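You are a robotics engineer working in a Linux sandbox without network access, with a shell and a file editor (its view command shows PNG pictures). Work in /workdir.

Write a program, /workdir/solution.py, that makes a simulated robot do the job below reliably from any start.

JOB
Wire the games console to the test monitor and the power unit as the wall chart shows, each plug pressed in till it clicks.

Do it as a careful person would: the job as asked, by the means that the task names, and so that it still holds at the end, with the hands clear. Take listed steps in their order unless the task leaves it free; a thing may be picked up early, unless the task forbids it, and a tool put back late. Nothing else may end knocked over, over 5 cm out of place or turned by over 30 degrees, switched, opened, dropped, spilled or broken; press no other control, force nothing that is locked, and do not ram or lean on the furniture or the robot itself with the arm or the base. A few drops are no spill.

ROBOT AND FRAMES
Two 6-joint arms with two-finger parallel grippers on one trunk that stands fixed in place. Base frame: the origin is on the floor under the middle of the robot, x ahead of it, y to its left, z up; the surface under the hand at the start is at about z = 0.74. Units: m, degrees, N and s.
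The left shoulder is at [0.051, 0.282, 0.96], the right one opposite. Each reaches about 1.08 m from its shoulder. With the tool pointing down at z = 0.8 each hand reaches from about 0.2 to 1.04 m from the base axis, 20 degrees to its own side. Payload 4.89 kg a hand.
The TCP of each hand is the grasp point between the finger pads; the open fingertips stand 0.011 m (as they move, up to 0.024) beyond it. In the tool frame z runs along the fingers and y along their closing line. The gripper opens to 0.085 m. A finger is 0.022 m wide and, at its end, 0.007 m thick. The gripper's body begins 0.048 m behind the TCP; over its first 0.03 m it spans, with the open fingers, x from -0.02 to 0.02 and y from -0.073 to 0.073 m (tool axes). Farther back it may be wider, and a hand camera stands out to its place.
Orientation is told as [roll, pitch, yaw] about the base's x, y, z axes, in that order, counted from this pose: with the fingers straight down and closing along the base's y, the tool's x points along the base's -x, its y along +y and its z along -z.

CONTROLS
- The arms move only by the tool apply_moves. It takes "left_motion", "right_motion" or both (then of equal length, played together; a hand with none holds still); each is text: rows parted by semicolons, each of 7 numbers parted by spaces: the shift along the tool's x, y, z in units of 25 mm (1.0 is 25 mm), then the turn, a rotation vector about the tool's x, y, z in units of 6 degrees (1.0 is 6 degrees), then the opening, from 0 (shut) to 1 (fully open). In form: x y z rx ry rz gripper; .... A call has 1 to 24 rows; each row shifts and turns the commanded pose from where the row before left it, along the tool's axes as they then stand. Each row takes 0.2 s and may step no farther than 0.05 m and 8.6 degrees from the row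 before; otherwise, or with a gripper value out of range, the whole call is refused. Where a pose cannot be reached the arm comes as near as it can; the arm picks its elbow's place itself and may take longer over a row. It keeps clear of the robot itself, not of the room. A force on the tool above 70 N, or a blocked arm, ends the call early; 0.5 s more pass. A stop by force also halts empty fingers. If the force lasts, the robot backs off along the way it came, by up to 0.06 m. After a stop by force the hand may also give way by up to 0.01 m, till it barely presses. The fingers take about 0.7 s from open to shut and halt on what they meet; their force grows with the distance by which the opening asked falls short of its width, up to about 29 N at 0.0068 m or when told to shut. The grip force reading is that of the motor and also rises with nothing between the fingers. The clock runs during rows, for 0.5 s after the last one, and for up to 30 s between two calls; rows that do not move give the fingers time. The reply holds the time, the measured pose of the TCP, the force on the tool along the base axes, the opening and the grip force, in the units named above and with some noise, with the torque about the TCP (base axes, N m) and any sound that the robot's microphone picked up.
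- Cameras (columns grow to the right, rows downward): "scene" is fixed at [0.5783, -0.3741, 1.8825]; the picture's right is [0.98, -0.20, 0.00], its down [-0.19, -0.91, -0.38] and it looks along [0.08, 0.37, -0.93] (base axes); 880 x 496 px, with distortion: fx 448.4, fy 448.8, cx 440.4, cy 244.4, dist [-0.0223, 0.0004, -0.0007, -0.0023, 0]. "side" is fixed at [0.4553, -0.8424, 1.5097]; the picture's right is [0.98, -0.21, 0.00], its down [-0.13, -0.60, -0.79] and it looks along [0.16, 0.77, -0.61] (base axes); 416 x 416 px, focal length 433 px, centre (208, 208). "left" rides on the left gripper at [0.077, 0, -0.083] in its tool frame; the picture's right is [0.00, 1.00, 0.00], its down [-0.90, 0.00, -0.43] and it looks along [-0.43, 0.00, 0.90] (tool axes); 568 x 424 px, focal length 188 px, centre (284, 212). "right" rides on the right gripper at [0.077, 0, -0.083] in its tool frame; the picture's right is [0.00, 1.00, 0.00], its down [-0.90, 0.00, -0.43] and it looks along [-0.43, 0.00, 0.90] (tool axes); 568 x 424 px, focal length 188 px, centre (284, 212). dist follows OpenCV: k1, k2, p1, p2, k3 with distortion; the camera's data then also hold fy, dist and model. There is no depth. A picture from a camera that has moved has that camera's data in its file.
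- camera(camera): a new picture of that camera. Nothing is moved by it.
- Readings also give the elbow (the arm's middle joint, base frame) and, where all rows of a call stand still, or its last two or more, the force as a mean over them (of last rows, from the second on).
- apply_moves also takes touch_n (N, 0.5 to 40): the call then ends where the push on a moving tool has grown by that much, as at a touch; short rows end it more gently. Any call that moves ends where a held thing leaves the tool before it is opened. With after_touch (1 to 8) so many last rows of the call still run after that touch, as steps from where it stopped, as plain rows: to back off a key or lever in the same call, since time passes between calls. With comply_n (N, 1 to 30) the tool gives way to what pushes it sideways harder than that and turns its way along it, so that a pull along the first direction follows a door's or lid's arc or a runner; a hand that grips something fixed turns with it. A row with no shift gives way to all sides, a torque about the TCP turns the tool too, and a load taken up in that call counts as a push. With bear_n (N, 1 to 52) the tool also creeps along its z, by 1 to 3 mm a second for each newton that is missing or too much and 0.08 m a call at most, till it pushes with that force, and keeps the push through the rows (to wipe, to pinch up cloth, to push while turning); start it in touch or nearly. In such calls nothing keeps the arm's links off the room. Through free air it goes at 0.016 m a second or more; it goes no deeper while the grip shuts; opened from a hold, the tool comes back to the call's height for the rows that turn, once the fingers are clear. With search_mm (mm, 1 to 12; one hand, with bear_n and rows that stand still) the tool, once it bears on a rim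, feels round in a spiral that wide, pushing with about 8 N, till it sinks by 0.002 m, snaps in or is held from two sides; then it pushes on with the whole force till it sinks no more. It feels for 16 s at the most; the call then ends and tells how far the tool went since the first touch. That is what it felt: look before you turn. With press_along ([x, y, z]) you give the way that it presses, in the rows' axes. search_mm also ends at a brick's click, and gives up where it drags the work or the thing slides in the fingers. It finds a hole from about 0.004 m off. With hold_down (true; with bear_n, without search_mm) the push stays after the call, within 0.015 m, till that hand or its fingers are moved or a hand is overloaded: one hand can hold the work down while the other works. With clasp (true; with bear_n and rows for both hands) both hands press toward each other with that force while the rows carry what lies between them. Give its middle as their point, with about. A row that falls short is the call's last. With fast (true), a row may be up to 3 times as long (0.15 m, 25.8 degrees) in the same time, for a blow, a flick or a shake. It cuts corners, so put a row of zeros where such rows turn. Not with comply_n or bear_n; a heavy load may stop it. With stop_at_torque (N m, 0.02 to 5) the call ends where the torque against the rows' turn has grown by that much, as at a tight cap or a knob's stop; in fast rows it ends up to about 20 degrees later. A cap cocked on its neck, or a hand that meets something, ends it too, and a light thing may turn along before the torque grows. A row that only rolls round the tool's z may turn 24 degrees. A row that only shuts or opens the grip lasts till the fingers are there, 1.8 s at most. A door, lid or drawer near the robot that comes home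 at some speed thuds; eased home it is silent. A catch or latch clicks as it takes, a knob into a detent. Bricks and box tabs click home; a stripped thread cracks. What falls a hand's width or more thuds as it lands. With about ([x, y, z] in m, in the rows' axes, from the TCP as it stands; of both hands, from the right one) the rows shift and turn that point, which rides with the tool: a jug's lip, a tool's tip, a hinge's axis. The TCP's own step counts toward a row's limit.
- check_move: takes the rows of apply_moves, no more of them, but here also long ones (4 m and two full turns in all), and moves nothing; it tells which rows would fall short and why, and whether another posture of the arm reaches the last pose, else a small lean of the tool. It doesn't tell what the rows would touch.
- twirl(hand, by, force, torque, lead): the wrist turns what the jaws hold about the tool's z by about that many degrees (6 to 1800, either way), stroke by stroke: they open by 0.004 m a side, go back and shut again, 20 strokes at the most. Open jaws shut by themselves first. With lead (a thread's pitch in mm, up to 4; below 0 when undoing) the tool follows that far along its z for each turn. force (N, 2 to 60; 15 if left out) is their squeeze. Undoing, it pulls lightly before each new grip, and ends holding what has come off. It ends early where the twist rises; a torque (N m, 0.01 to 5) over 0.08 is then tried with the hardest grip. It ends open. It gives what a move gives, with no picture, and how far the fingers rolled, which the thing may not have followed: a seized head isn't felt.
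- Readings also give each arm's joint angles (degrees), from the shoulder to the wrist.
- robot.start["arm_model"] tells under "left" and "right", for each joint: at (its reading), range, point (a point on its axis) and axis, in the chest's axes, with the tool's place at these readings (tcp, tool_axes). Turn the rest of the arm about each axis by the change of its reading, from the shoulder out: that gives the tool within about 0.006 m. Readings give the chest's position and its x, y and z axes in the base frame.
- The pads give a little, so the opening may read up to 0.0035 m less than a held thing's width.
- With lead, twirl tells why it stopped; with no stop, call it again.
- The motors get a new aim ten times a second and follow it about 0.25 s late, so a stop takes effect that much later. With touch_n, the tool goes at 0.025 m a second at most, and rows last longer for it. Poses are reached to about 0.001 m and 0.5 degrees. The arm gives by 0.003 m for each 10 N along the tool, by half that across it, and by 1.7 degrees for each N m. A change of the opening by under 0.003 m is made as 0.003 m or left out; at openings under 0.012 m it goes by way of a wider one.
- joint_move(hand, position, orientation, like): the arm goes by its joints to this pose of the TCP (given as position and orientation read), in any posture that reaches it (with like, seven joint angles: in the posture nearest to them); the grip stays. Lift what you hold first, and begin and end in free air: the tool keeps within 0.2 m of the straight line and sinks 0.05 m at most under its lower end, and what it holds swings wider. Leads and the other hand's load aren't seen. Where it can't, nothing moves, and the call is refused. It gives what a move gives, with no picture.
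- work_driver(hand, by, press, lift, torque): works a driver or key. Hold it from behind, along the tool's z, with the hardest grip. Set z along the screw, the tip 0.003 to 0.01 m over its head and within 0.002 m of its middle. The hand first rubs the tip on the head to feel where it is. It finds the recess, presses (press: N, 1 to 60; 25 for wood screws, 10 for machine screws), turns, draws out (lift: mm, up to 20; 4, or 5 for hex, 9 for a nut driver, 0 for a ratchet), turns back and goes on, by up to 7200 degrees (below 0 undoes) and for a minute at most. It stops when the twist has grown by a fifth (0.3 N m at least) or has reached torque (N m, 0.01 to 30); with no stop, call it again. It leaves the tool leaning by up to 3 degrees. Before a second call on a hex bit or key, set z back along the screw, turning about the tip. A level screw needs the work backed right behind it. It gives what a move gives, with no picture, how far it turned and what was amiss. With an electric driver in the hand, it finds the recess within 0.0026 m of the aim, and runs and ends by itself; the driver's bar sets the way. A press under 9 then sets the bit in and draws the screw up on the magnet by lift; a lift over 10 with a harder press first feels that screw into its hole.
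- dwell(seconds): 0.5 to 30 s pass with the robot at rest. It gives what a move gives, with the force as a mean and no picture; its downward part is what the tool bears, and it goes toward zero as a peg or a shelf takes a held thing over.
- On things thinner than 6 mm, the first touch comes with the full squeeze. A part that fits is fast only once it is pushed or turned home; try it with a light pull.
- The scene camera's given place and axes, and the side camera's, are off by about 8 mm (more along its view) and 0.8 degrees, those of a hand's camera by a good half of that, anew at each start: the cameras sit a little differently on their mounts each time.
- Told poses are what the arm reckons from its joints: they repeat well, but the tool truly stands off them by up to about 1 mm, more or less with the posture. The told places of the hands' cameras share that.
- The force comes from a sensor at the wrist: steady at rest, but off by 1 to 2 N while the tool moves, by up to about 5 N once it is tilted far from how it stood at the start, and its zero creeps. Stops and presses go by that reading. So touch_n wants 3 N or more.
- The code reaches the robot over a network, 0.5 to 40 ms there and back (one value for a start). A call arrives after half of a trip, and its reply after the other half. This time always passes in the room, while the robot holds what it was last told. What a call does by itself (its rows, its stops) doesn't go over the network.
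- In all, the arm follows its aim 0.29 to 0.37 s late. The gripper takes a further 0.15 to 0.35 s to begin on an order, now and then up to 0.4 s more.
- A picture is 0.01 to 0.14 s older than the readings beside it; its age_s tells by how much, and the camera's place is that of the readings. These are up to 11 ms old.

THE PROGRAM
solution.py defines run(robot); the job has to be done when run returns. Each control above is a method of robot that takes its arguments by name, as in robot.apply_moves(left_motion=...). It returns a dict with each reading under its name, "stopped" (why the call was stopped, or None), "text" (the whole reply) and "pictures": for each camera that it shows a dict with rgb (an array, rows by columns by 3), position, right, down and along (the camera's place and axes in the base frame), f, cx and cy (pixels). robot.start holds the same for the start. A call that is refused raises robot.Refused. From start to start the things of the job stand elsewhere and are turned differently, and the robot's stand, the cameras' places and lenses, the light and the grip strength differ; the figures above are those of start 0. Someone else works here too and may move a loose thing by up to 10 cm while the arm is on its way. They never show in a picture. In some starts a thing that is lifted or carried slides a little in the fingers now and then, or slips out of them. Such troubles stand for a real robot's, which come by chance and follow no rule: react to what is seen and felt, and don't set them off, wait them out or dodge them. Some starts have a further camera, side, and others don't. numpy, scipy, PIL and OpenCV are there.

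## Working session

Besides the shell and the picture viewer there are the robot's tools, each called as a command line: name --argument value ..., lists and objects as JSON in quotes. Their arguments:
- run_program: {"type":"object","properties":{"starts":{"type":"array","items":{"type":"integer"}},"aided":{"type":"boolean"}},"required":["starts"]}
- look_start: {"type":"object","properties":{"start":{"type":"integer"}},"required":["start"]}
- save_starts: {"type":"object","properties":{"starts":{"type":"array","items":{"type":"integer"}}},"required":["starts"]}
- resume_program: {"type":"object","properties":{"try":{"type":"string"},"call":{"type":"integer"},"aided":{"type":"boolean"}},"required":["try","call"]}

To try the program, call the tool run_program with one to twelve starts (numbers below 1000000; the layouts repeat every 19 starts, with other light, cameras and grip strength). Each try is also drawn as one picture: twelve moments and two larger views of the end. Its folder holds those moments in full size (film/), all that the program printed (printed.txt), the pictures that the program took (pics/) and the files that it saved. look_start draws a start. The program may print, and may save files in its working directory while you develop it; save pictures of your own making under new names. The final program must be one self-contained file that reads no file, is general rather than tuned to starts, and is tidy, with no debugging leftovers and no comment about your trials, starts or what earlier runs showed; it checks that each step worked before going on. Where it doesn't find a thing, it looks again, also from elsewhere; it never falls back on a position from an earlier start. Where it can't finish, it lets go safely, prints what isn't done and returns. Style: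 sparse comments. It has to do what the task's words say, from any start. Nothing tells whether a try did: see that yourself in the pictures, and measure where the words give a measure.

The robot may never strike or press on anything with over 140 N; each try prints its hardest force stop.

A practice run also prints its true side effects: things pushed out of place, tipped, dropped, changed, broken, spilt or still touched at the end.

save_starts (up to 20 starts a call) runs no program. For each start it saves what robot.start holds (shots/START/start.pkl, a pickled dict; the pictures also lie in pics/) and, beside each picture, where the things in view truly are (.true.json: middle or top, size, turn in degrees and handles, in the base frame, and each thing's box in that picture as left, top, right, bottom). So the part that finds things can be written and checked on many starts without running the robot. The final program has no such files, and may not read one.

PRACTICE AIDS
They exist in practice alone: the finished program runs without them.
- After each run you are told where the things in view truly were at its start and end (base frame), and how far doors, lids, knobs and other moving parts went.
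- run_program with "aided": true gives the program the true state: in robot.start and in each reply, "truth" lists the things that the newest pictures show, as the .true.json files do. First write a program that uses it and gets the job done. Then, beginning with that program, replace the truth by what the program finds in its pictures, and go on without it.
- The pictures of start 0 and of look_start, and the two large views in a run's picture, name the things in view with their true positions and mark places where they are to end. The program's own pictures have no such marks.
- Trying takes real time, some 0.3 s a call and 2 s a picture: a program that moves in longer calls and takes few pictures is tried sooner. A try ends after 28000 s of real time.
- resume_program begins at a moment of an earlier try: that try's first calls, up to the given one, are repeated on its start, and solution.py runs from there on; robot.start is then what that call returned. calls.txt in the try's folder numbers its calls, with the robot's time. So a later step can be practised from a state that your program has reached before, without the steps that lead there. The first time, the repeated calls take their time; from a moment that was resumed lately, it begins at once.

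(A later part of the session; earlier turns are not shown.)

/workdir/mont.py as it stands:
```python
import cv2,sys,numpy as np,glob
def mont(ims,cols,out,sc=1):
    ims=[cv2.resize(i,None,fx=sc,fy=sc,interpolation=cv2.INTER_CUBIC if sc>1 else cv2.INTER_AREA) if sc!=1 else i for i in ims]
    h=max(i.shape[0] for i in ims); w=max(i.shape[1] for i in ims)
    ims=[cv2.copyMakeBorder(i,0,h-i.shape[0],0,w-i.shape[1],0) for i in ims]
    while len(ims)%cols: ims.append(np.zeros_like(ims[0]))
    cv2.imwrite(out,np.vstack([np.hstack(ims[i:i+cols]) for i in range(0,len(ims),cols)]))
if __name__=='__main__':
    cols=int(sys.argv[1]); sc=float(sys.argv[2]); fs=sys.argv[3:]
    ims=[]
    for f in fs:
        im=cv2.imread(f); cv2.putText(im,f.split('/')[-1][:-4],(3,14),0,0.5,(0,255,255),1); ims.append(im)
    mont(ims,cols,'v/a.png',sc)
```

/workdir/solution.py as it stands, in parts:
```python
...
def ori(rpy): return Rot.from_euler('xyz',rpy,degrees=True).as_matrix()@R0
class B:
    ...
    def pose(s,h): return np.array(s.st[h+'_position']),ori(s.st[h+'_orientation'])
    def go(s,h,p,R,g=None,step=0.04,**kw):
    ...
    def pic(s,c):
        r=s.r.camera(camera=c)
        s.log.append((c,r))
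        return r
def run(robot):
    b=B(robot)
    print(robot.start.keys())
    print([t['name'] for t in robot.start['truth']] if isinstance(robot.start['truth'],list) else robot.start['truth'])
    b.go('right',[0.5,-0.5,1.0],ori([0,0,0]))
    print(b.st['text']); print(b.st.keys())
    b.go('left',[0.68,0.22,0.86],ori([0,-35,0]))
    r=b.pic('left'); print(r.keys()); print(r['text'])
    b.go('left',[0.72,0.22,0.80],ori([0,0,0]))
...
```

View /workdir/v/a.png

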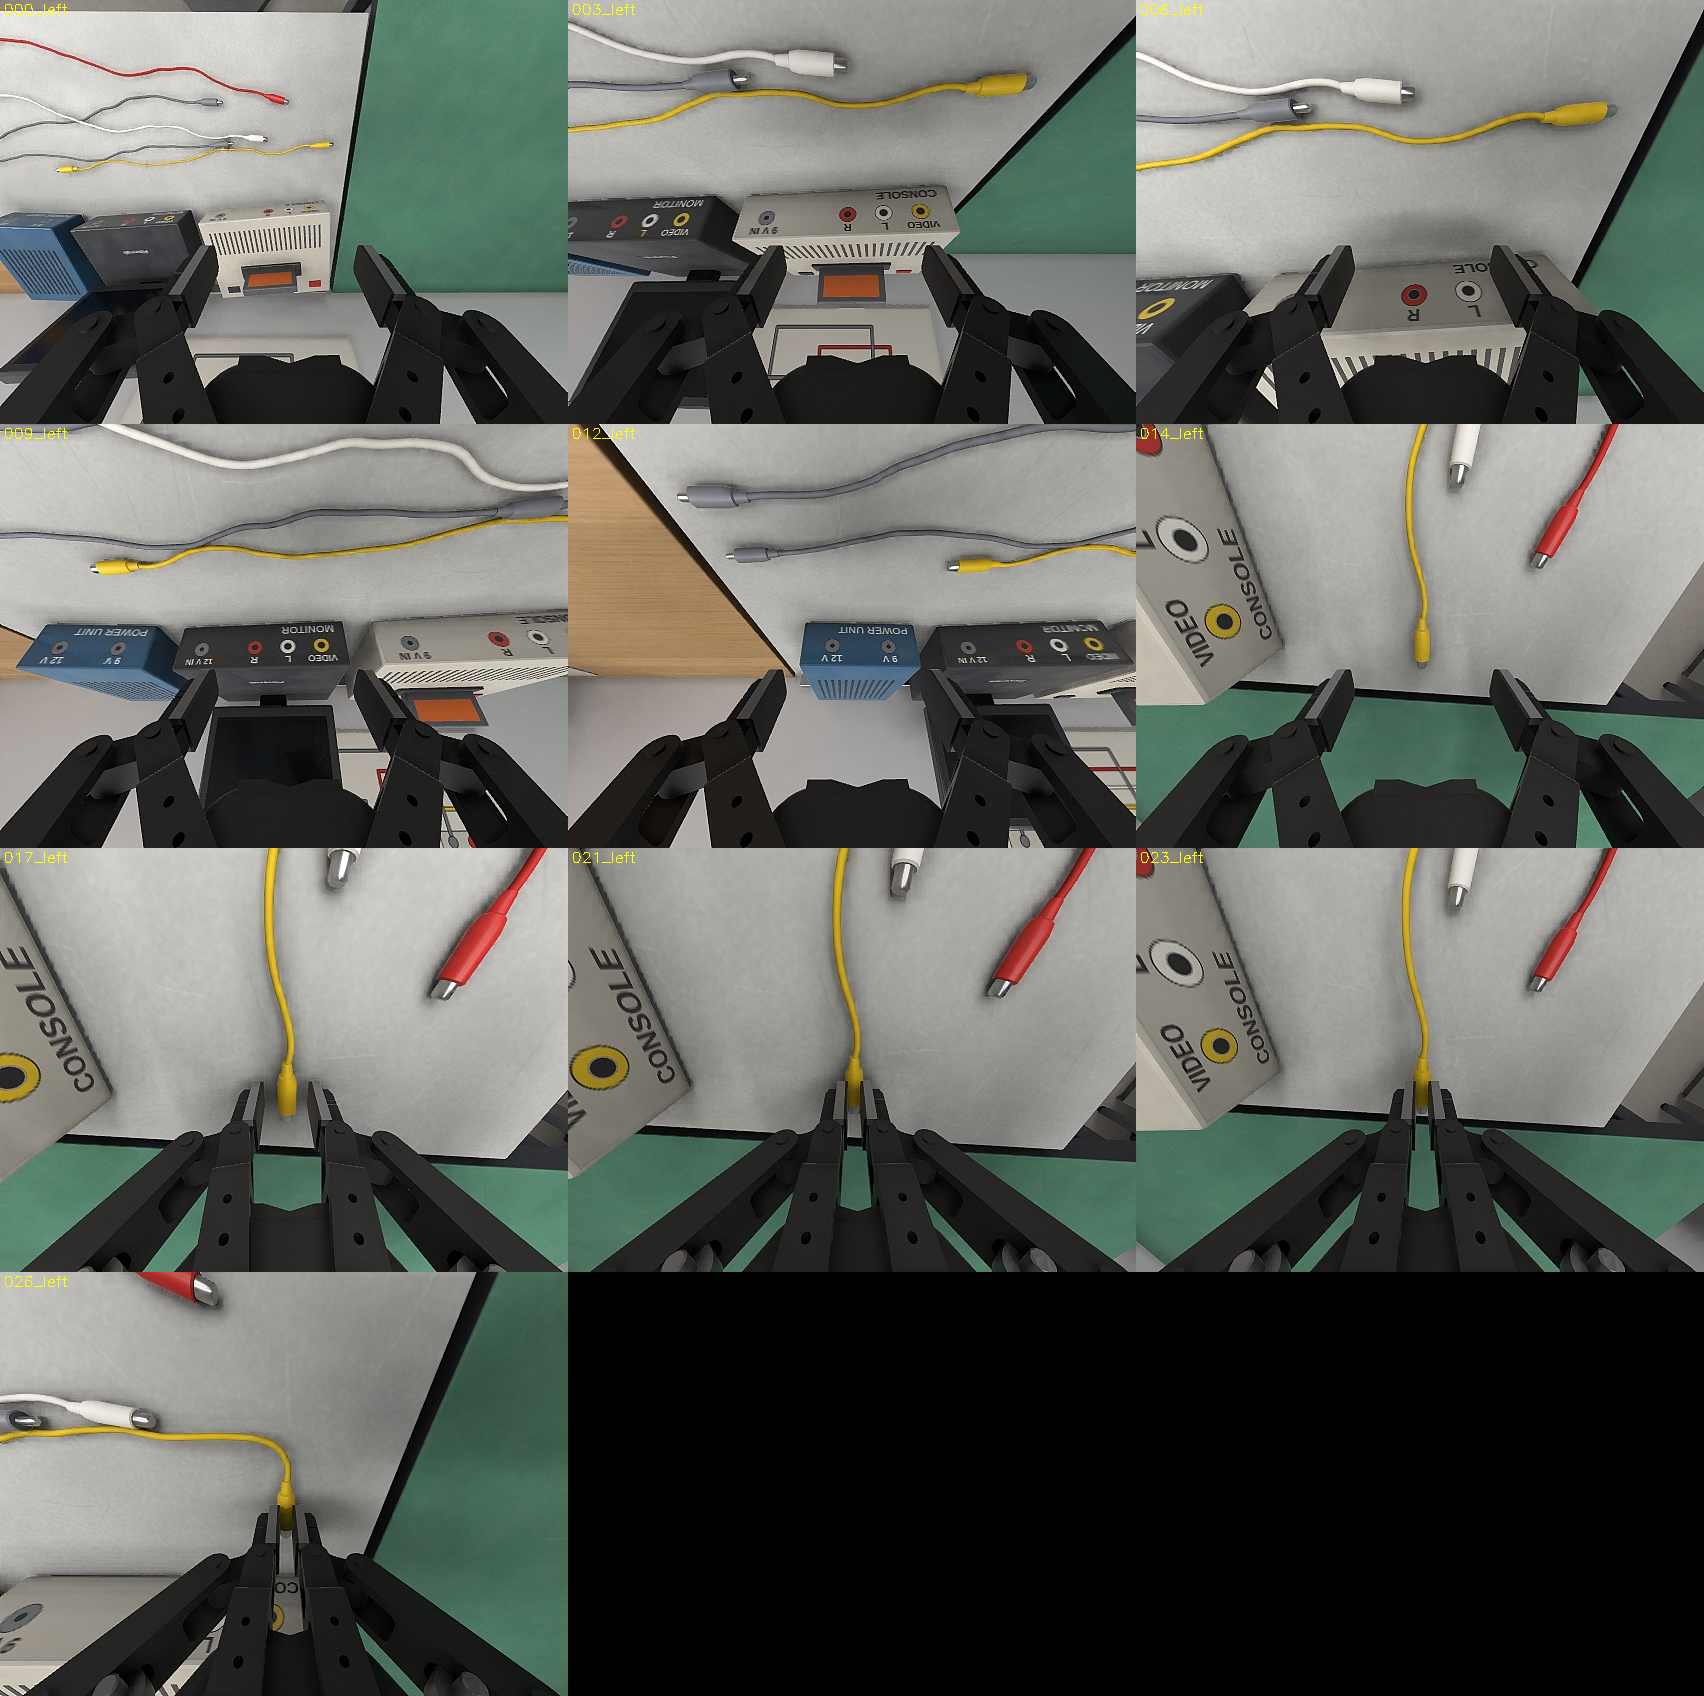

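```bash
cd /workdir; python3 -c "
import cv2
from mont import mont
ims=[]
for s in range(1,19):
    c='right' if s%2 else 'left'
    im=cv2.imread(f'shots/{s}/pics/000_{c}.png')[30:330]; cv2.putText(im,str(s),(3,14),0,0.5,(0,255,255),1); ims.append(im)
mont(ims,3,'v/a.png')
"
```

```text
(no output)
```

View /workdir/v/a.png

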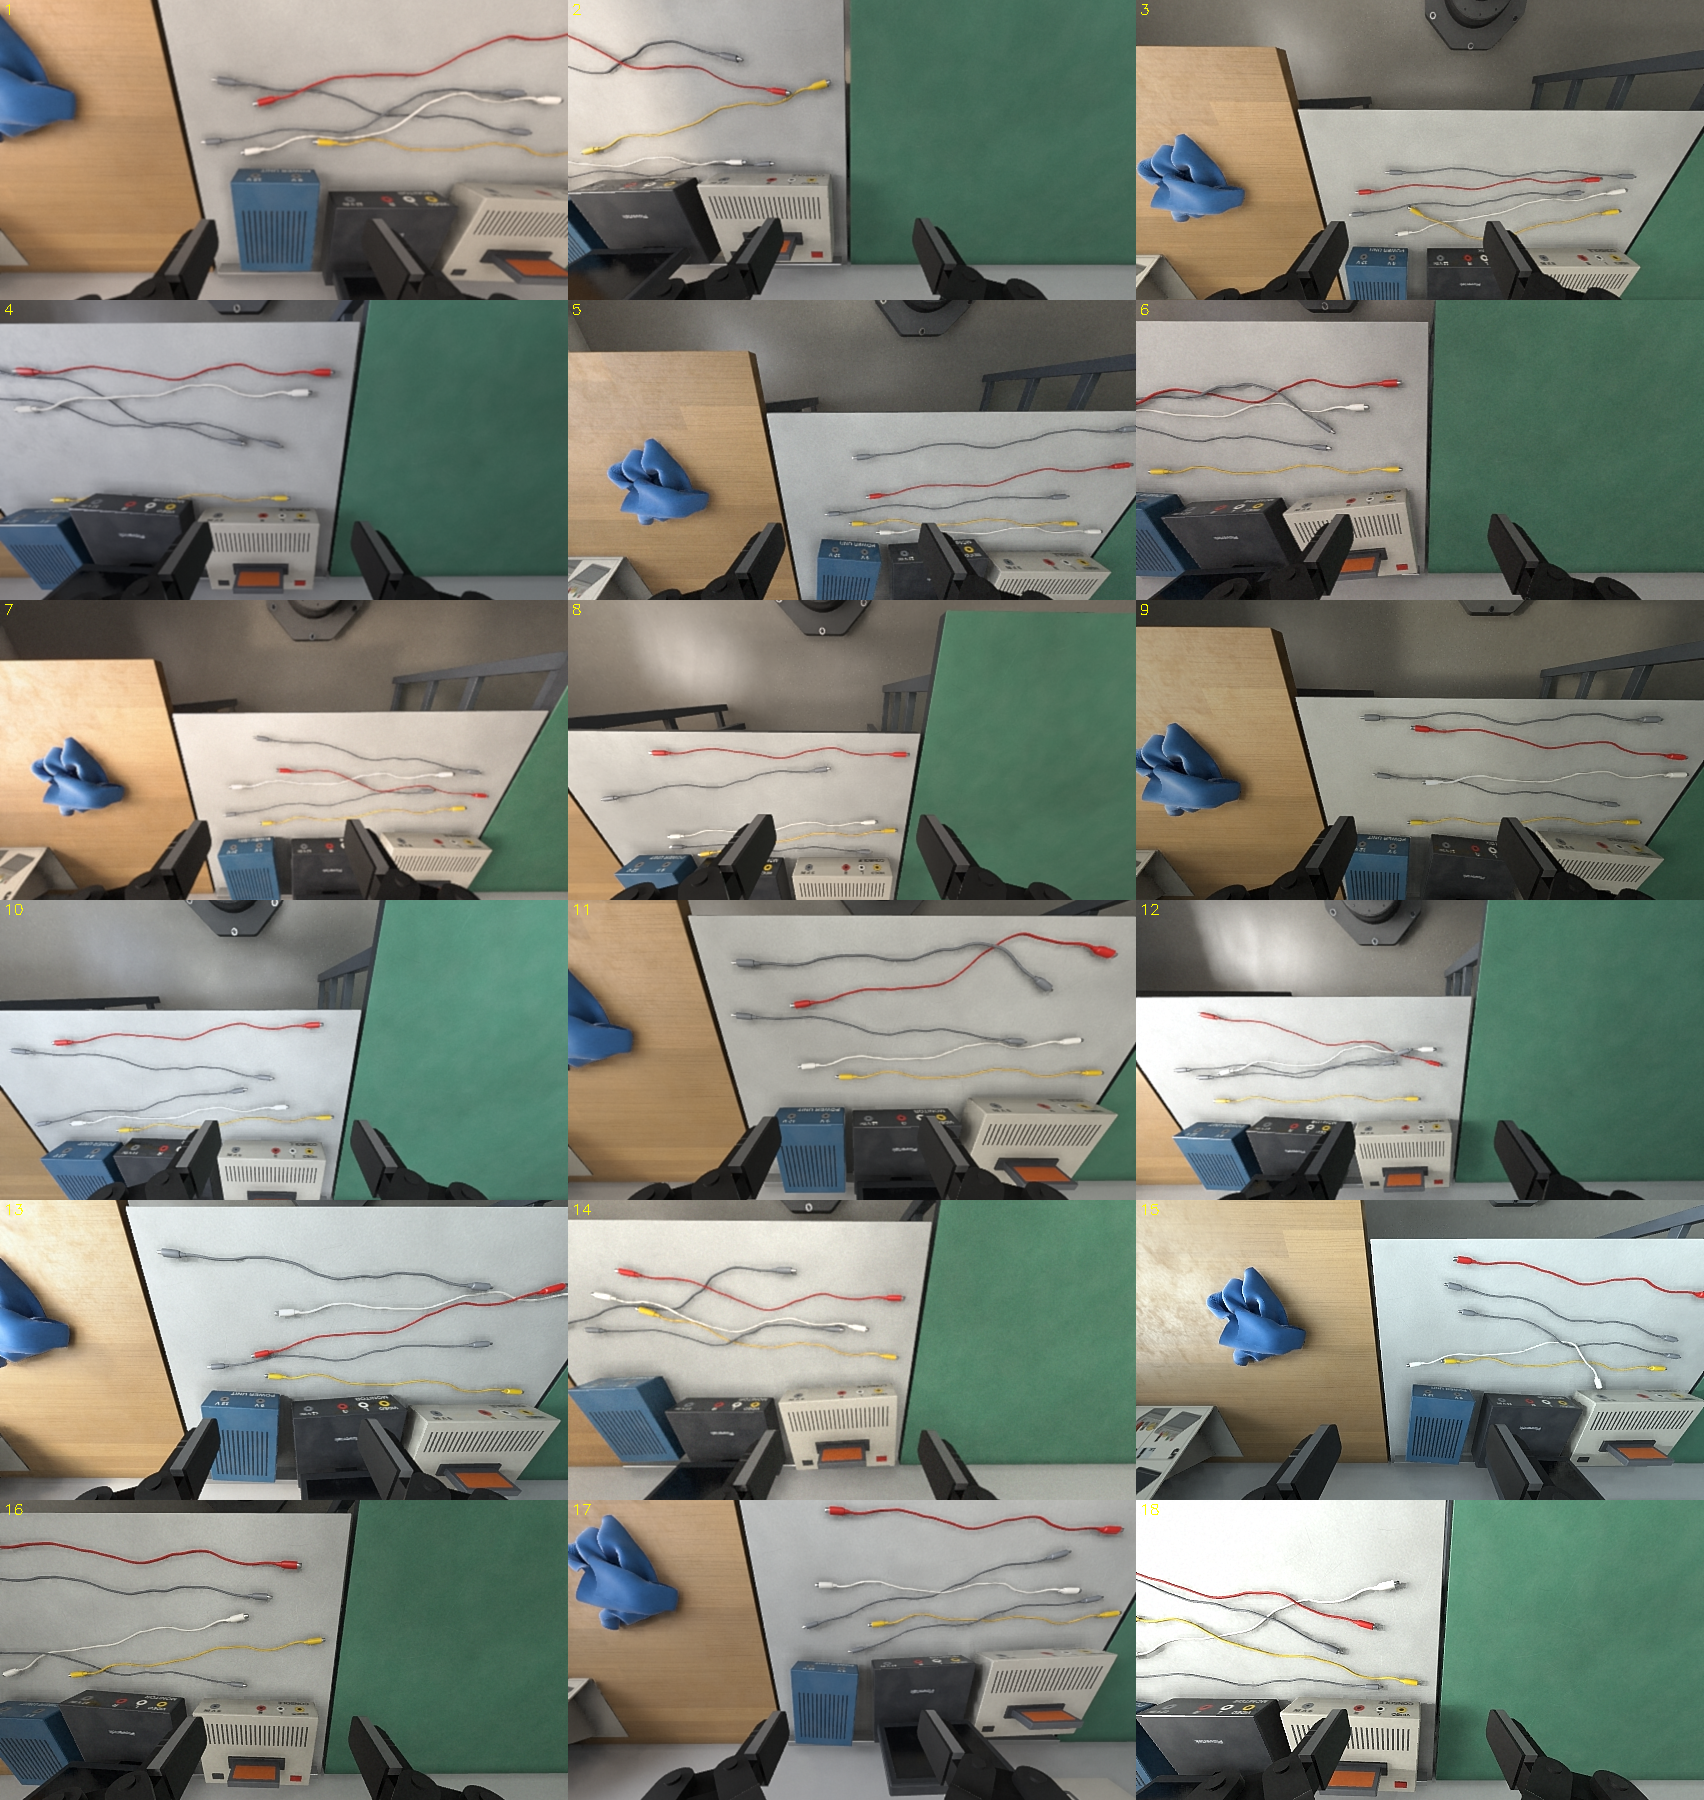

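```bash
cd /workdir; cat > t1.py <<'EOF'
import cv2,json,numpy as np
from mont import mont
def load(p):
    c=json.load(open(p+'.json')); c={k:np.array(v) if isinstance(v,list) else v for k,v in c.items()}; c['rgb']=cv2.imread(p+'.png')[...,::-1].copy(); return c
def proj(c,P):
    d=P-c['position']; z=d@c['along']
    return np.stack([c['cx']+c['f']*(d@c['right'])/z,c['cy']+c['f']*(d@c['down'])/z],-1)
if __name__=='__main__':
    ims=[]
    for p,cen,yaw in (('003',[0.872,0.216],-84),('006',[0.872,0.216],-84),('009',[0.892,-0.064],-90),('012',[0.893,-0.293],-90)):
        c=load(f'runs/002_start0/pics/{p}_left')
        a=np.radians(yaw+90); n=np.array([np.cos(a),np.sin(a),0]); t=np.array([np.sin(a),-np.cos(a),0])
        o=np.array([*cen,0.74])-0.105*n
        u,v=np.meshgrid(np.arange(-0.15,0.15,0.0004),np.arange(0.09,-0.01,-0.0004))
        q=proj(c,o+u[...,None]*t+v[...,None]*np.array([0,0,1.])).astype('f4')
        im=cv2.remap(c['rgb'][...,::-1].copy(),q[...,0],q[...,1],cv2.INTER_CUBIC)
        for k in range(-15,16): cv2.line(im,(375+25*k,0),(375+25*k,10 if k%5 else 25),(0,255,255))
        for k in range(0,10): cv2.line(im,(0,225-25*k),(10 if k%5 else 25,225-25*k),(0,255,255))
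        ims.append(im)
    mont(ims,2,'v/a.png')
EOF
python3 t1.py
```

```text
(no output)
```

View /workdir/v/a.png

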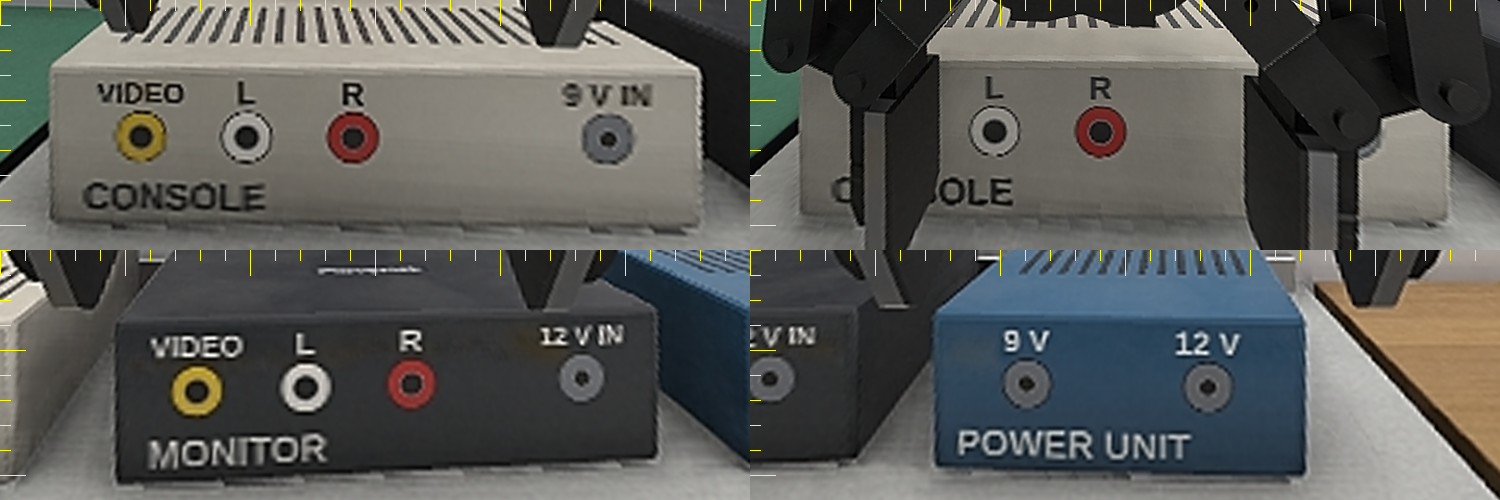

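```bash
cd /workdir; cat > t2.py <<'EOF'
from t1 import *
ims=[]
for p,cen,yaw in (('014',[0.64,0.323],95),('014',[0.565,0.237],76),('003',[0.629,0.197],86),('012',[0.635,-0.396],-90),('006',[0.639,0.131],96),('009',[0.688,-0.196],-85)):
    c=load(f'runs/002_start0/pics/{p}_left')
    a=np.radians(yaw); n=np.array([np.cos(a),np.sin(a),0]); t=np.array([np.sin(a),-np.cos(a),0])
    o=np.array([*cen,0.746])
    u,v=np.meshgrid(np.arange(-0.05,0.03,0.0002),np.arange(-0.02,0.02,0.0002))
    q=proj(c,o+u[...,None]*n+v[...,None]*t).astype('f4')
    im=cv2.remap(c['rgb'][...,::-1].copy(),q[...,0],q[...,1],cv2.INTER_CUBIC)
    for k in range(-10,7): cv2.line(im,(250+25*k,0),(250+25*k,10 if k else 35),(0,0,255))
    for k in range(-4,5): cv2.line(im,(0,100-25*k),(10 if k else 25,100-25*k),(0,0,255))
    ims.append(im)
mont(ims,3,'v/a.png')
EOF
python3 t2.py
```

```text
(no output)
```

View /workdir/v/a.png

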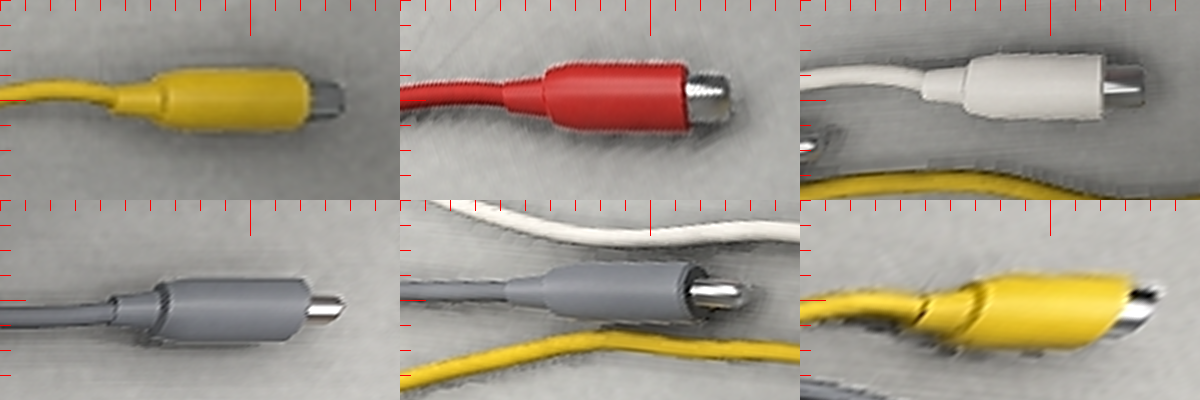

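```bash
cd /workdir; python3 - <<'EOF'
s=open('solution.py').read()
s=s[:s.index('def run(robot)')]
s+='''
def brief(st,h):
    t=[l for l in st['text'].split('\\n') if not l.startswith(('left' if h=='right' else 'right','chest','clock')) and 'joint' not in l and 'elbow' not in l and 'torque:' not in l]
    print('   ',' | '.join(t))
def run(robot):
    b=B(robot); h='left'
    b.go('right',[0.5,-0.5,1.0],ori([0,0,0]))
    for cen,yaw,u in (([0.64,0.323],95,-0.0935),([0.639,0.131],96,0.093)):
        a=np.radians(yaw); d=np.array([np.cos(a),np.sin(a),0])
        p=np.array([*cen,0])-0.008*d
        R=ori([0,0,yaw])
        b.go(h,p+[0,0,0.80],R,g=0.26)
        b.go(h,p+[0,0,0.772],R)
        b.go(h,p+[0,0,0.755],R,touch_n=4,step=0.002); brief(b.st,h)
        q,_=b.pose(h)
        b.go(h,q+[0,0,0.002],R); brief(b.st,h)
        b.st=robot.apply_moves(left_motion='0 0 0 0 0 0 0'); b.g[h]=0; brief(b.st,h)
        zg=b.pose(h)[0][2]
        b.go(h,p+[0,0,0.80],R)
        b.pic(h)
        a=np.radians(6); n=np.array([np.cos(a),np.sin(a),0]); t=np.array([np.sin(a),-np.cos(a),0])
        s=np.array([0.872,0.216,zg+0.031])-0.105*n+u*t
        R=ori([0,0,6])
        b.go(h,s-0.05*n,R)
        b.go(h,s-0.032*n,R)
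        r=b.pic(h); print([(t['centre'],t['yaw'],t['tilt']) for t in r['truth'] if 'plug' in t['name'] and t['centre'][2]>0.76])
        b.go(h,s-0.015*n,R,touch_n=4,step=0.002); brief(b.st,h)
        b.st=robot.apply_moves(left_motion=';'.join(['0 0 0 0 0 0 0']*5),bear_n=30,search_mm=4,press_along=[-1,0,0]); brief(b.st,h)
        r=b.pic(h); print([(t['centre'],t.get('yaw'),t.get('tilt')) for t in r['truth'] if t['centre'][2]>0.76])
        b.st=robot.apply_moves(left_motion='0 0 0 0 0 0 0.26'); b.g[h]=0.26; brief(b.st,h)
        q,R=b.pose(h)
        b.go(h,q+[0,0,0.03]-0.01*n,R)
        b.go(h,q+[0,0,0.06]-0.06*n,ori([0,-30,6]),g=1)
        r=b.pic(h); print([(t['centre'],t.get('yaw'),t.get('tilt')) for t in r['truth'] if t['centre'][2]>0.76])
'''
open('solution.py','w').write(s)
EOF
```

```text
(no output)
```

run_program --starts '[0]' --aided true

```text
start 0: the program ran to its end; ended at 66 s after 35 calls; force stops 0; side effects: none; picture: runs/003_start0/film.png
truly, at the start (base frame, m): yellow phono lead middle [0.664, 0.064, 0.743]; yellow phono plug middle [0.64, 0.323, 0.746], turned -175.0 degrees; yellow phono plug middle [0.688, -0.196, 0.746], turned -175.0 degrees; white phono lead middle [0.6, -0.061, 0.743]; white phono plug middle [0.629, 0.197, 0.746], turned 176.0 degrees; white phono plug middle [0.55, -0.315, 0.746], turned 168.0 degrees; red phono lead middle [0.517, -0.018, 0.743]; red phono plug middle [0.565, 0.237, 0.746], turned 166.0 degrees; red phono plug middle [0.477, -0.276, 0.746], turned 170.0 degrees; grey supply lead middle [0.659, -0.13, 0.743]; grey supply plug middle [0.639, 0.131, 0.746], turned -174.0 degrees; grey supply plug middle [0.678, -0.391, 0.746], turned -176.0 degrees; grey supply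 lead middle [0.595, -0.138, 0.743]; grey supply plug middle [0.569, 0.12, 0.746], turned 179.0 degrees; grey supply plug middle [0.635, -0.396, 0.746], turned -180.0 degrees; games console middle [0.872, 0.216, 0.802], turned -84.0 degrees
truly, at the end (base frame, m): yellow phono lead middle [0.684, 0.113, 0.749]; yellow phono plug middle [0.791, 0.305, 0.778], turned 92.0 degrees; yellow phono plug middle [0.686, -0.143, 0.746], turned -173.0 degrees; white phono lead middle [0.6, -0.061, 0.743]; white phono plug middle [0.629, 0.197, 0.746], turned 176.0 degrees; white phono plug middle [0.55, -0.315, 0.746], turned 168.0 degrees; red phono lead middle [0.517, -0.018, 0.743]; red phono plug middle [0.565, 0.237, 0.746], turned 166.0 degrees; red phono plug middle [0.477, -0.276, 0.746], turned 170.0 degrees; grey supply lead middle [0.669, -0.078, 0.743]; grey supply plug middle [0.765, 0.147, 0.746], turned 133.0 degrees; grey supply plug middle [0.673, -0.335, 0.746], turned -174.0 degrees; grey supply lead middle [0.595, -0.138, 0.743]; grey supply plug middle [0.569, 0.12, 0.746], turned 179.0 degrees; grey supply plug middle [0.635, -0.396, 0.746], turned -180.0 degrees; games console middle [0.906, 0.214, 0.802], turned -90.0 degrees
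.755 ] [0.6402, 0.1232, 0.7671] [0.2, 0.0, 95.8] stopped in row 5 (left hand): the force on the tool changed by as much as was asked; the commanded pose now lies on the row's line, as far along as the tool got [] 42.2
    left_position: [0.6402, 0.1232, 0.7671] | left_orientation: [0.2, 0.0, 95.8] | left_ft_force: [0.1, 0.2, 1.4] | left_width: 0.0228 | left_grip_force: 0.5 | stopped in row 5 (left hand): the force on the tool changed by as much as was asked; the commanded pose now lies on the row's line, as far along as the tool got
go left [0.6402 0.1232 0.7691] [0.6402, 0.1232, 0.7693] [-0.3, 0.2, 96.3] None [] 43.1
    left_position: [0.6402, 0.1232, 0.7693] | left_orientation: [-0.3, 0.2, 96.3] | left_ft_force: [0.3, -0.3, 0.0] | left_width: 0.0223 | left_grip_force: 0.0
    left_position: [0.6402, 0.1231, 0.7693] | left_orientation: [-0.3, 0.2, 96.3] | left_ft_force: [0.5, -0.6, 0.5] | left_mean force: [0.35, -0.44, 0.14] | left_width: 0.0115 | left_grip_force: 29.3
go left [0.6398 0.123  0.8   ] [0.6392, 0.1234, 0.7994] [0.2, 0.0, 95.8] None [] 45.4
go left [0.7276 0.1073 0.8003] [0.7279, 0.1078, 0.8007] [0.0, 0.1, 6.6] None [] 48.5
go left [0.7455 0.1092 0.8003] [0.7456, 0.1088, 0.8005] [0.0, 0.1, 5.7] None [] 49.5
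[([0.79, 0.309, 0.778], 90.0, 90), ([0.754, 0.109, 0.777], 96.0, 90)]
go left [0.7624 0.111  0.8003] [0.7628, 0.1111, 0.8004] [0.0, 0.0, 5.7] None [] 52.0
    left_position: [0.7628, 0.1111, 0.8004] | left_orientation: [0.0, 0.0, 5.7] | left_ft_force: [-0.1, -0.5, 0.2] | left_width: 0.0115 | left_grip_force: 28.8
    left_position: [0.7786, 0.1148, 0.8038] | left_orientation: [0.8, 9.2, 6.2] | left_ft_force: [-1.6, -1.1, 0.7] | left_mean force: [-11.23, -1.64, 1.94] | left_width: 0.0115 | left_grip_force: 29.1 | the left tool went since the first touch: [0.013, 0.0038, 0.0031] | stopped in row 5 (left hand): it sank and bears again, or is held from two sides; the commanded pose is now the measured one
[([0.791, 0.305, 0.778], 92.0, 90), ([0.783, 0.115, 0.779], 96.0, 81), ([0.906, 0.214, 0.802], -90.0, 0)]
    left_position: [0.7786, 0.1148, 0.8038] | left_orientation: [0.9, 9.2, 6.2] | left_ft_force: [0.1, -1.1, 0.3] | left_mean force: [-0.01, -0.84, 0.41] | left_width: 0.0228 | left_grip_force: 0.0
go left [0.7687 0.1138 0.8338] [0.7685, 0.1141, 0.8332] [0.9, 9.1, 6.2] None [] 64.3
go left [0.7189 0.1085 0.8638] [0.7194, 0.1085, 0.8639] [0.1, -30.0, 5.9] None [] 66.1
[([0.791, 0.305, 0.778], 92.0, 90), ([0.906, 0.214, 0.802], -90.0, 0)]
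```

```bash
cd /workdir; head -24 runs/003_start0/printed.txt | cut -c1-520; python3 mont.py 3 1 $(ls runs/003_start0/pics/*left.png | tail -n +2 | head -4 | tail -3) $(ls runs/003_start0/pics/*left.png | tail -3)
```

```text
go right [ 0.5 -0.5  1. ] [0.5003, -0.4999, 1.0001] [0.2, 0.0, 0.0] None [] 2.5
go left [0.6407 0.315  0.8   ] [0.6405, 0.3152, 0.7996] [0.2, -0.2, 95.1] None [] 5.7
go left [0.6407 0.315  0.772 ] [0.6411, 0.3149, 0.772] [-0.1, 0.3, 95.1] None [] 6.6
go left [0.6407 0.315  0.755 ] [0.6408, 0.3149, 0.7638] [-0.2, -0.1, 95.1] stopped in row 8 (left hand): the force on the tool changed by as much as was asked; the commanded pose now lies on the row's line, as far along as the tool got [] 8.6
    left_position: [0.6408, 0.3149, 0.7638] | left_orientation: [-0.2, -0.1, 95.1] | left_ft_force: [-0.1, 0.0, 1.1] | left_width: 0.0223 | left_grip_force: 0.5 | stopped in row 8 (left hand): the force on the tool changed by as much as was asked; the commanded pose now lies on the row's line, as far along as the tool got
go left [0.6408 0.3149 0.7658] [0.6409, 0.315, 0.7658] [0.2, 0.2, 94.6] None [] 9.7
    left_position: [0.6409, 0.315, 0.7658] | left_orientation: [0.2, 0.2, 94.6] | left_ft_force: [-0.1, 0.0, -0.3] | left_width: 0.0223 | left_grip_force: 0.0
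    left_position: [0.6407, 0.3151, 0.7659] | left_orientation: [0.1, 0.2, 94.7] | left_ft_force: [0.2, -0.6, -0.5] | left_mean force: [0.2, -0.5, -0.23] | left_width: 0.0115 | left_grip_force: 28.5
go left [0.6407 0.315  0.8   ] [0.6401, 0.315, 0.7997] [0.0, -0.3, 95.2] None [] 11.9
go left [0.7081 0.2928 0.7969] [0.7092, 0.2924, 0.7973] [0.0, -0.1, 5.8] None [] 15.1
go left [0.726  0.2947 0.7969] [0.7256, 0.2946, 0.7969] [0.0, 0.0, 6.3] None [] 16.0
[([0.734, 0.295, 0.777], 97.0, 90)]
go left [0.7429 0.2964 0.7969] [0.7332, 0.2953, 0.7974] [-0.1, 0.1, 6.2] stopped in row 6 (left hand): the force on the tool changed by as much as was asked; the commanded pose now lies on the row's line, as far along as the tool got [] 17.9
    left_position: [0.7332, 0.2953, 0.7974] | left_orientation: [-0.1, 0.1, 6.2] | left_ft_force: [1.4, -1.4, 0.4] | left_width: 0.0115 | left_grip_force: 29.0 | stopped in row 6 (left hand): the force on the tool changed by as much as was asked; the commanded pose now lies on the row's line, as far along as the tool got
    left_position: [0.7852, 0.3089, 0.7966] | left_orientation: [3.2, 9.1, 2.1] | left_ft_force: [-3.3, -0.2, 5.1] | left_mean force: [-9.11, -0.76, 2.5] | left_width: 0.012 | left_grip_force: 28.7 | the left tool went since the first touch: [0.0521, 0.0135, -0.0009] | heard: snap | stopped in row 5 (left hand): it sank and bears again, or is held from two sides; the commanded pose is now the measured one
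[([0.79, 0.309, 0.778], 91.0, 90), ([0.901, 0.213, 0.802], -92.0, 0)]
    left_position: [0.7852, 0.3089, 0.7965] | left_orientation: [3.2, 9.2, 2.0] | left_ft_force: [0.2, -0.1, 0.7] | left_mean force: [0.38, -0.17, 0.84] | left_width: 0.0228 | left_grip_force: 0.1
go left [0.7753 0.3079 0.8265] [0.7758, 0.3081, 0.8256] [3.2, 9.1, 2.5] None [] 34.1
go left [0.7255 0.3026 0.8565] [0.7251, 0.3025, 0.8562] [-0.1, -30.2, 6.1] None [] 36.5
[([0.79, 0.309, 0.778], 90.0, 90), ([0.901, 0.213, 0.802], -92.0, 0)]
go left [0.6398 0.123  0.8   ] [0.6398, 0.1224, 0.8006] [0.2, -0.1, 95.8] None [] 39.7
go left [0.6398 0.123  0.772 ] [0.64, 0.1237, 0.7725] [0.2, 0.0, 95.9] None [] 40.6
go left [0.6398 0.123  0.755 ] [0.6402, 0.1232, 0.7671] [0.2, 0.0, 95.8] stopped in row 5 (left hand): the force on the tool changed by as much as was asked; the commanded pose now lies on the row's line, as far along as the tool got [] 42.2
    left_position: [0.6402, 0.1232, 0.7671] | left_orientation: [0.2, 0.0, 95.8] | left_ft_force: [0.1, 0.2, 1.4] | left_width: 0.0228 | left_grip_force: 0.5 | stopped in row 5 (left hand): the force on the tool changed by as much as was asked; the commanded pose now lies on the row's line, as far along as the tool got
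```

View /workdir/v/a.png

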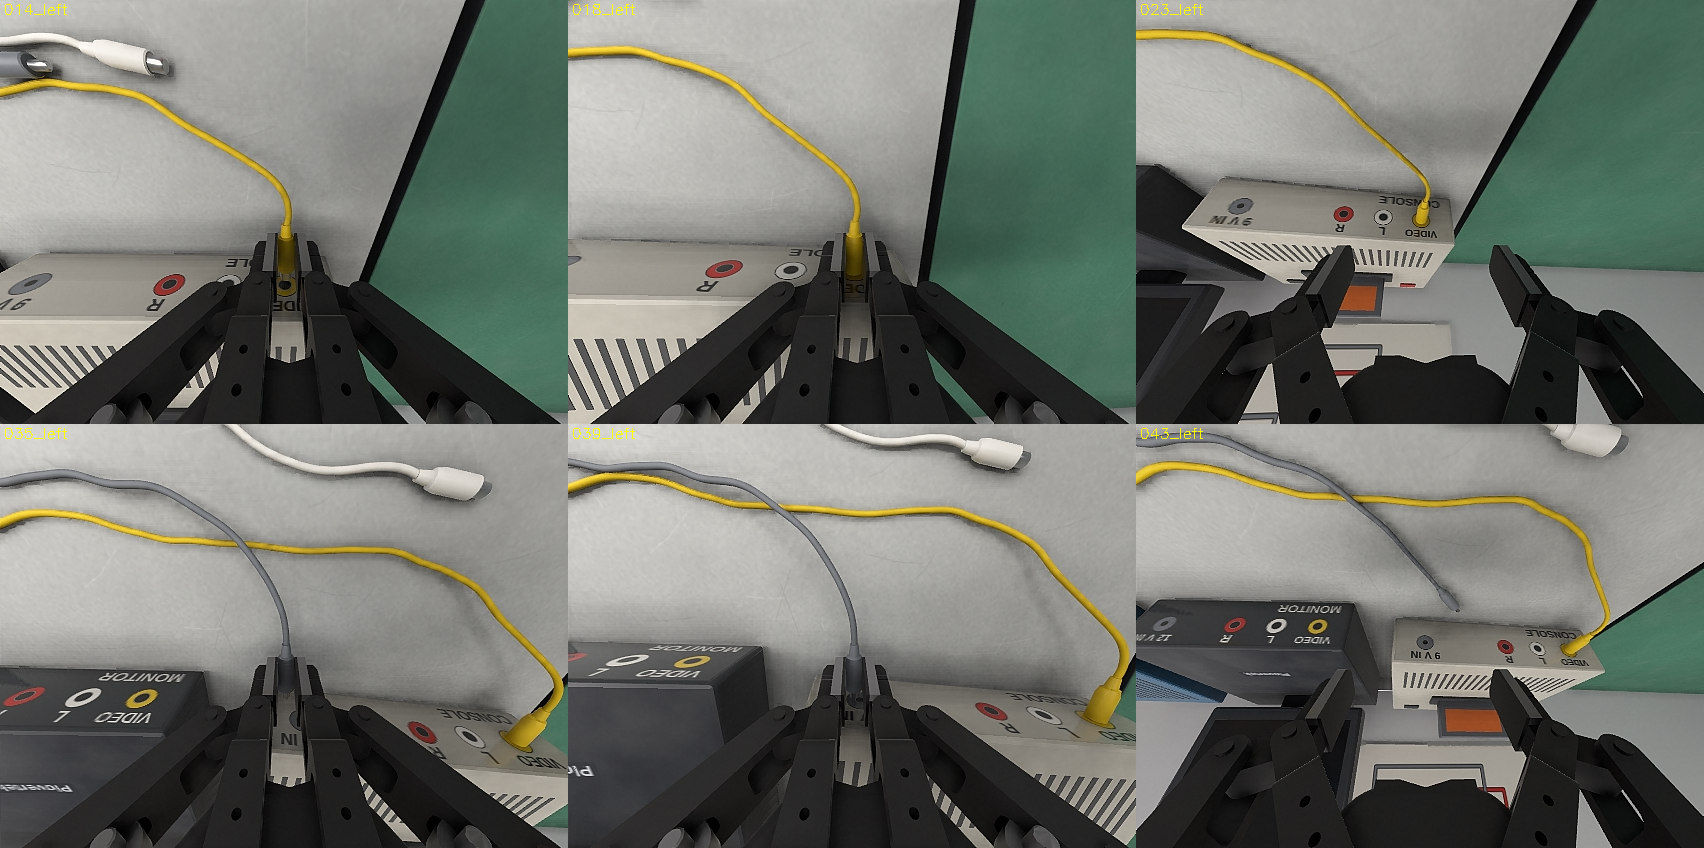

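```bash
cd /workdir; mkdir -p src; cat > src/a_base.py <<'EOF'
import cv2
import numpy as np
from scipy import ndimage, optimize
from scipy.spatial.transform import Rotation

HANDS = ("left", "right")
SIDE = {"left": 1.0, "right": -1.0}
UP = np.array([0.0, 0.0, 1.0])
DOWNWARD = np.diag([-1.0, 1.0, -1.0])
FULL_WIDTH = 0.085
TIP = 0.024
LENS = np.array([0.077, 0.0, -0.083])


def heading(yaw):
    return np.array([np.cos(np.radians(yaw)), np.sin(np.radians(yaw)), 0.0])


def wrap(angle):
    return (angle + 180.0) % 360.0 - 180.0


def axes(angles):
    return Rotation.from_euler("xyz", angles, degrees=True).as_matrix() @ DOWNWARD


class Arm:
    """One hand: keeps the commanded pose (position; roll, pitch, yaw) and turns goals into rows."""

    def __init__(self, robot, name):
        self.robot, self.name = robot, name
        self.reply = robot.start
        self.position, self.angles = self.measured()
        self.opening = FULL_WIDTH
        self.mount = np.zeros(6)

    def reading(self, key):
        return np.array(self.reply[f"{self.name}_{key}"], float)

    def measured(self):
        return self.reading("position"), self.reading("orientation")

    def rows(self, position, angles, step):
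        shift, turn = position - self.position, angles - self.angles
        count = int(max(1, np.ceil(np.linalg.norm(shift) / step), np.ceil(np.linalg.norm(turn) / 7.5)))
        rows = []
        for i in range(count):
            before, after = (axes(self.angles + turn * k / count) for k in (i, i + 1))
            spin = Rotation.from_matrix(before.T @ after).as_rotvec(degrees=True)
            rows.append([*(before.T @ shift / count / 0.025), *(spin / 6), self.opening / FULL_WIDTH])
        return rows

    def send(self, rows, **options):
        text = ";".join(" ".join(f"{v:.5f}" for v in row) for row in rows)
        self.reply = self.robot.apply_moves(**{f"{self.name}_motion": text}, **options)
        return self.reply["stopped"]

    def move(self, position, angles=None, step=0.04, opening=None, **options):
        """Goes in a straight line; true if the goal was reached."""
        position = np.array(position, float)
        angles = self.angles if angles is None else np.array(angles, float)
        if opening is not None:
            self.opening = opening
        rows = self.rows(position, angles, step)
        for first in range(0, len(rows), 24):
            if self.send(rows[first:first + 24], **options):
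                break
        at, turned = self.measured()
        turned[2] = angles[2] + wrap(turned[2] - angles[2])
        off = np.linalg.norm(at - position) > 0.004 or np.abs(turned - angles).max() > 2.5
        if self.reply["stopped"] or off:
            self.position, self.angles = at, turned
            return False
        self.position, self.angles = position, angles
        return True

    def grip(self, opening):
        self.opening = opening
        self.send([[0, 0, 0, 0, 0, 0, opening / FULL_WIDTH]])
        return float(self.reading("width"))

    def rest(self):
        self.reply = self.robot.dwell(seconds=0.5)

    def look(self):
        self.rest()
        return View(self.robot.camera(camera=self.name)["pictures"][self.name], self.mount)

    def aim(self, lens, angles):
        """Puts the hand's camera at a place."""
        return self.move(lens - axes(angles) @ LENS, angles)


class View:
    """A hand camera's picture; mount is the camera's shift and turn from its told place."""

    def __init__(self, picture, mount):
        self.picture = picture
        self.rgb = np.asarray(picture["rgb"], np.float32)
        told = np.array([picture["right"], picture["down"], picture["along"]], float).T
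        self.axes = told @ Rotation.from_rotvec(mount[3:]).as_matrix()
        self.position = np.array(picture["position"], float) + told @ mount[:3]
        self.f, self.centre = picture["f"], np.array([picture["cx"], picture["cy"]])

    def project(self, points):
        local = (points - self.position) @ self.axes
        return self.centre + self.f * local[..., :2] / np.maximum(local[..., 2:], 1e-4)

    def sample(self, points):
        """Colours at rows x columns of points, and where neither the frame nor the gripper hides them."""
        px = self.project(points).astype(np.float32)
        u, v = px[..., 0], px[..., 1]
        colours = cv2.remap(self.rgb, u, v, cv2.INTER_LINEAR, borderMode=cv2.BORDER_REPLICATE)
        seen = (u > 1) & (u < self.rgb.shape[1] - 2) & (v > 1) & (v < 232)
        return colours, seen
EOF
cat > src/run_collect1.py <<'EOF'

def run(robot):
    L,R=Arm(robot,'left'),Arm(robot,'right')
    for a in (L,R):
        s=SIDE[a.name]
        a.aim(np.array([0.42,-0.07+s*0.2,1.0]),[0,-42,0])
        print(a.position.round(4),a.measured())
        a.look()
        print(a.measured())
EOF
cat src/a_base.py src/run_collect1.py > solution.py
```

```text
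(no output)
```

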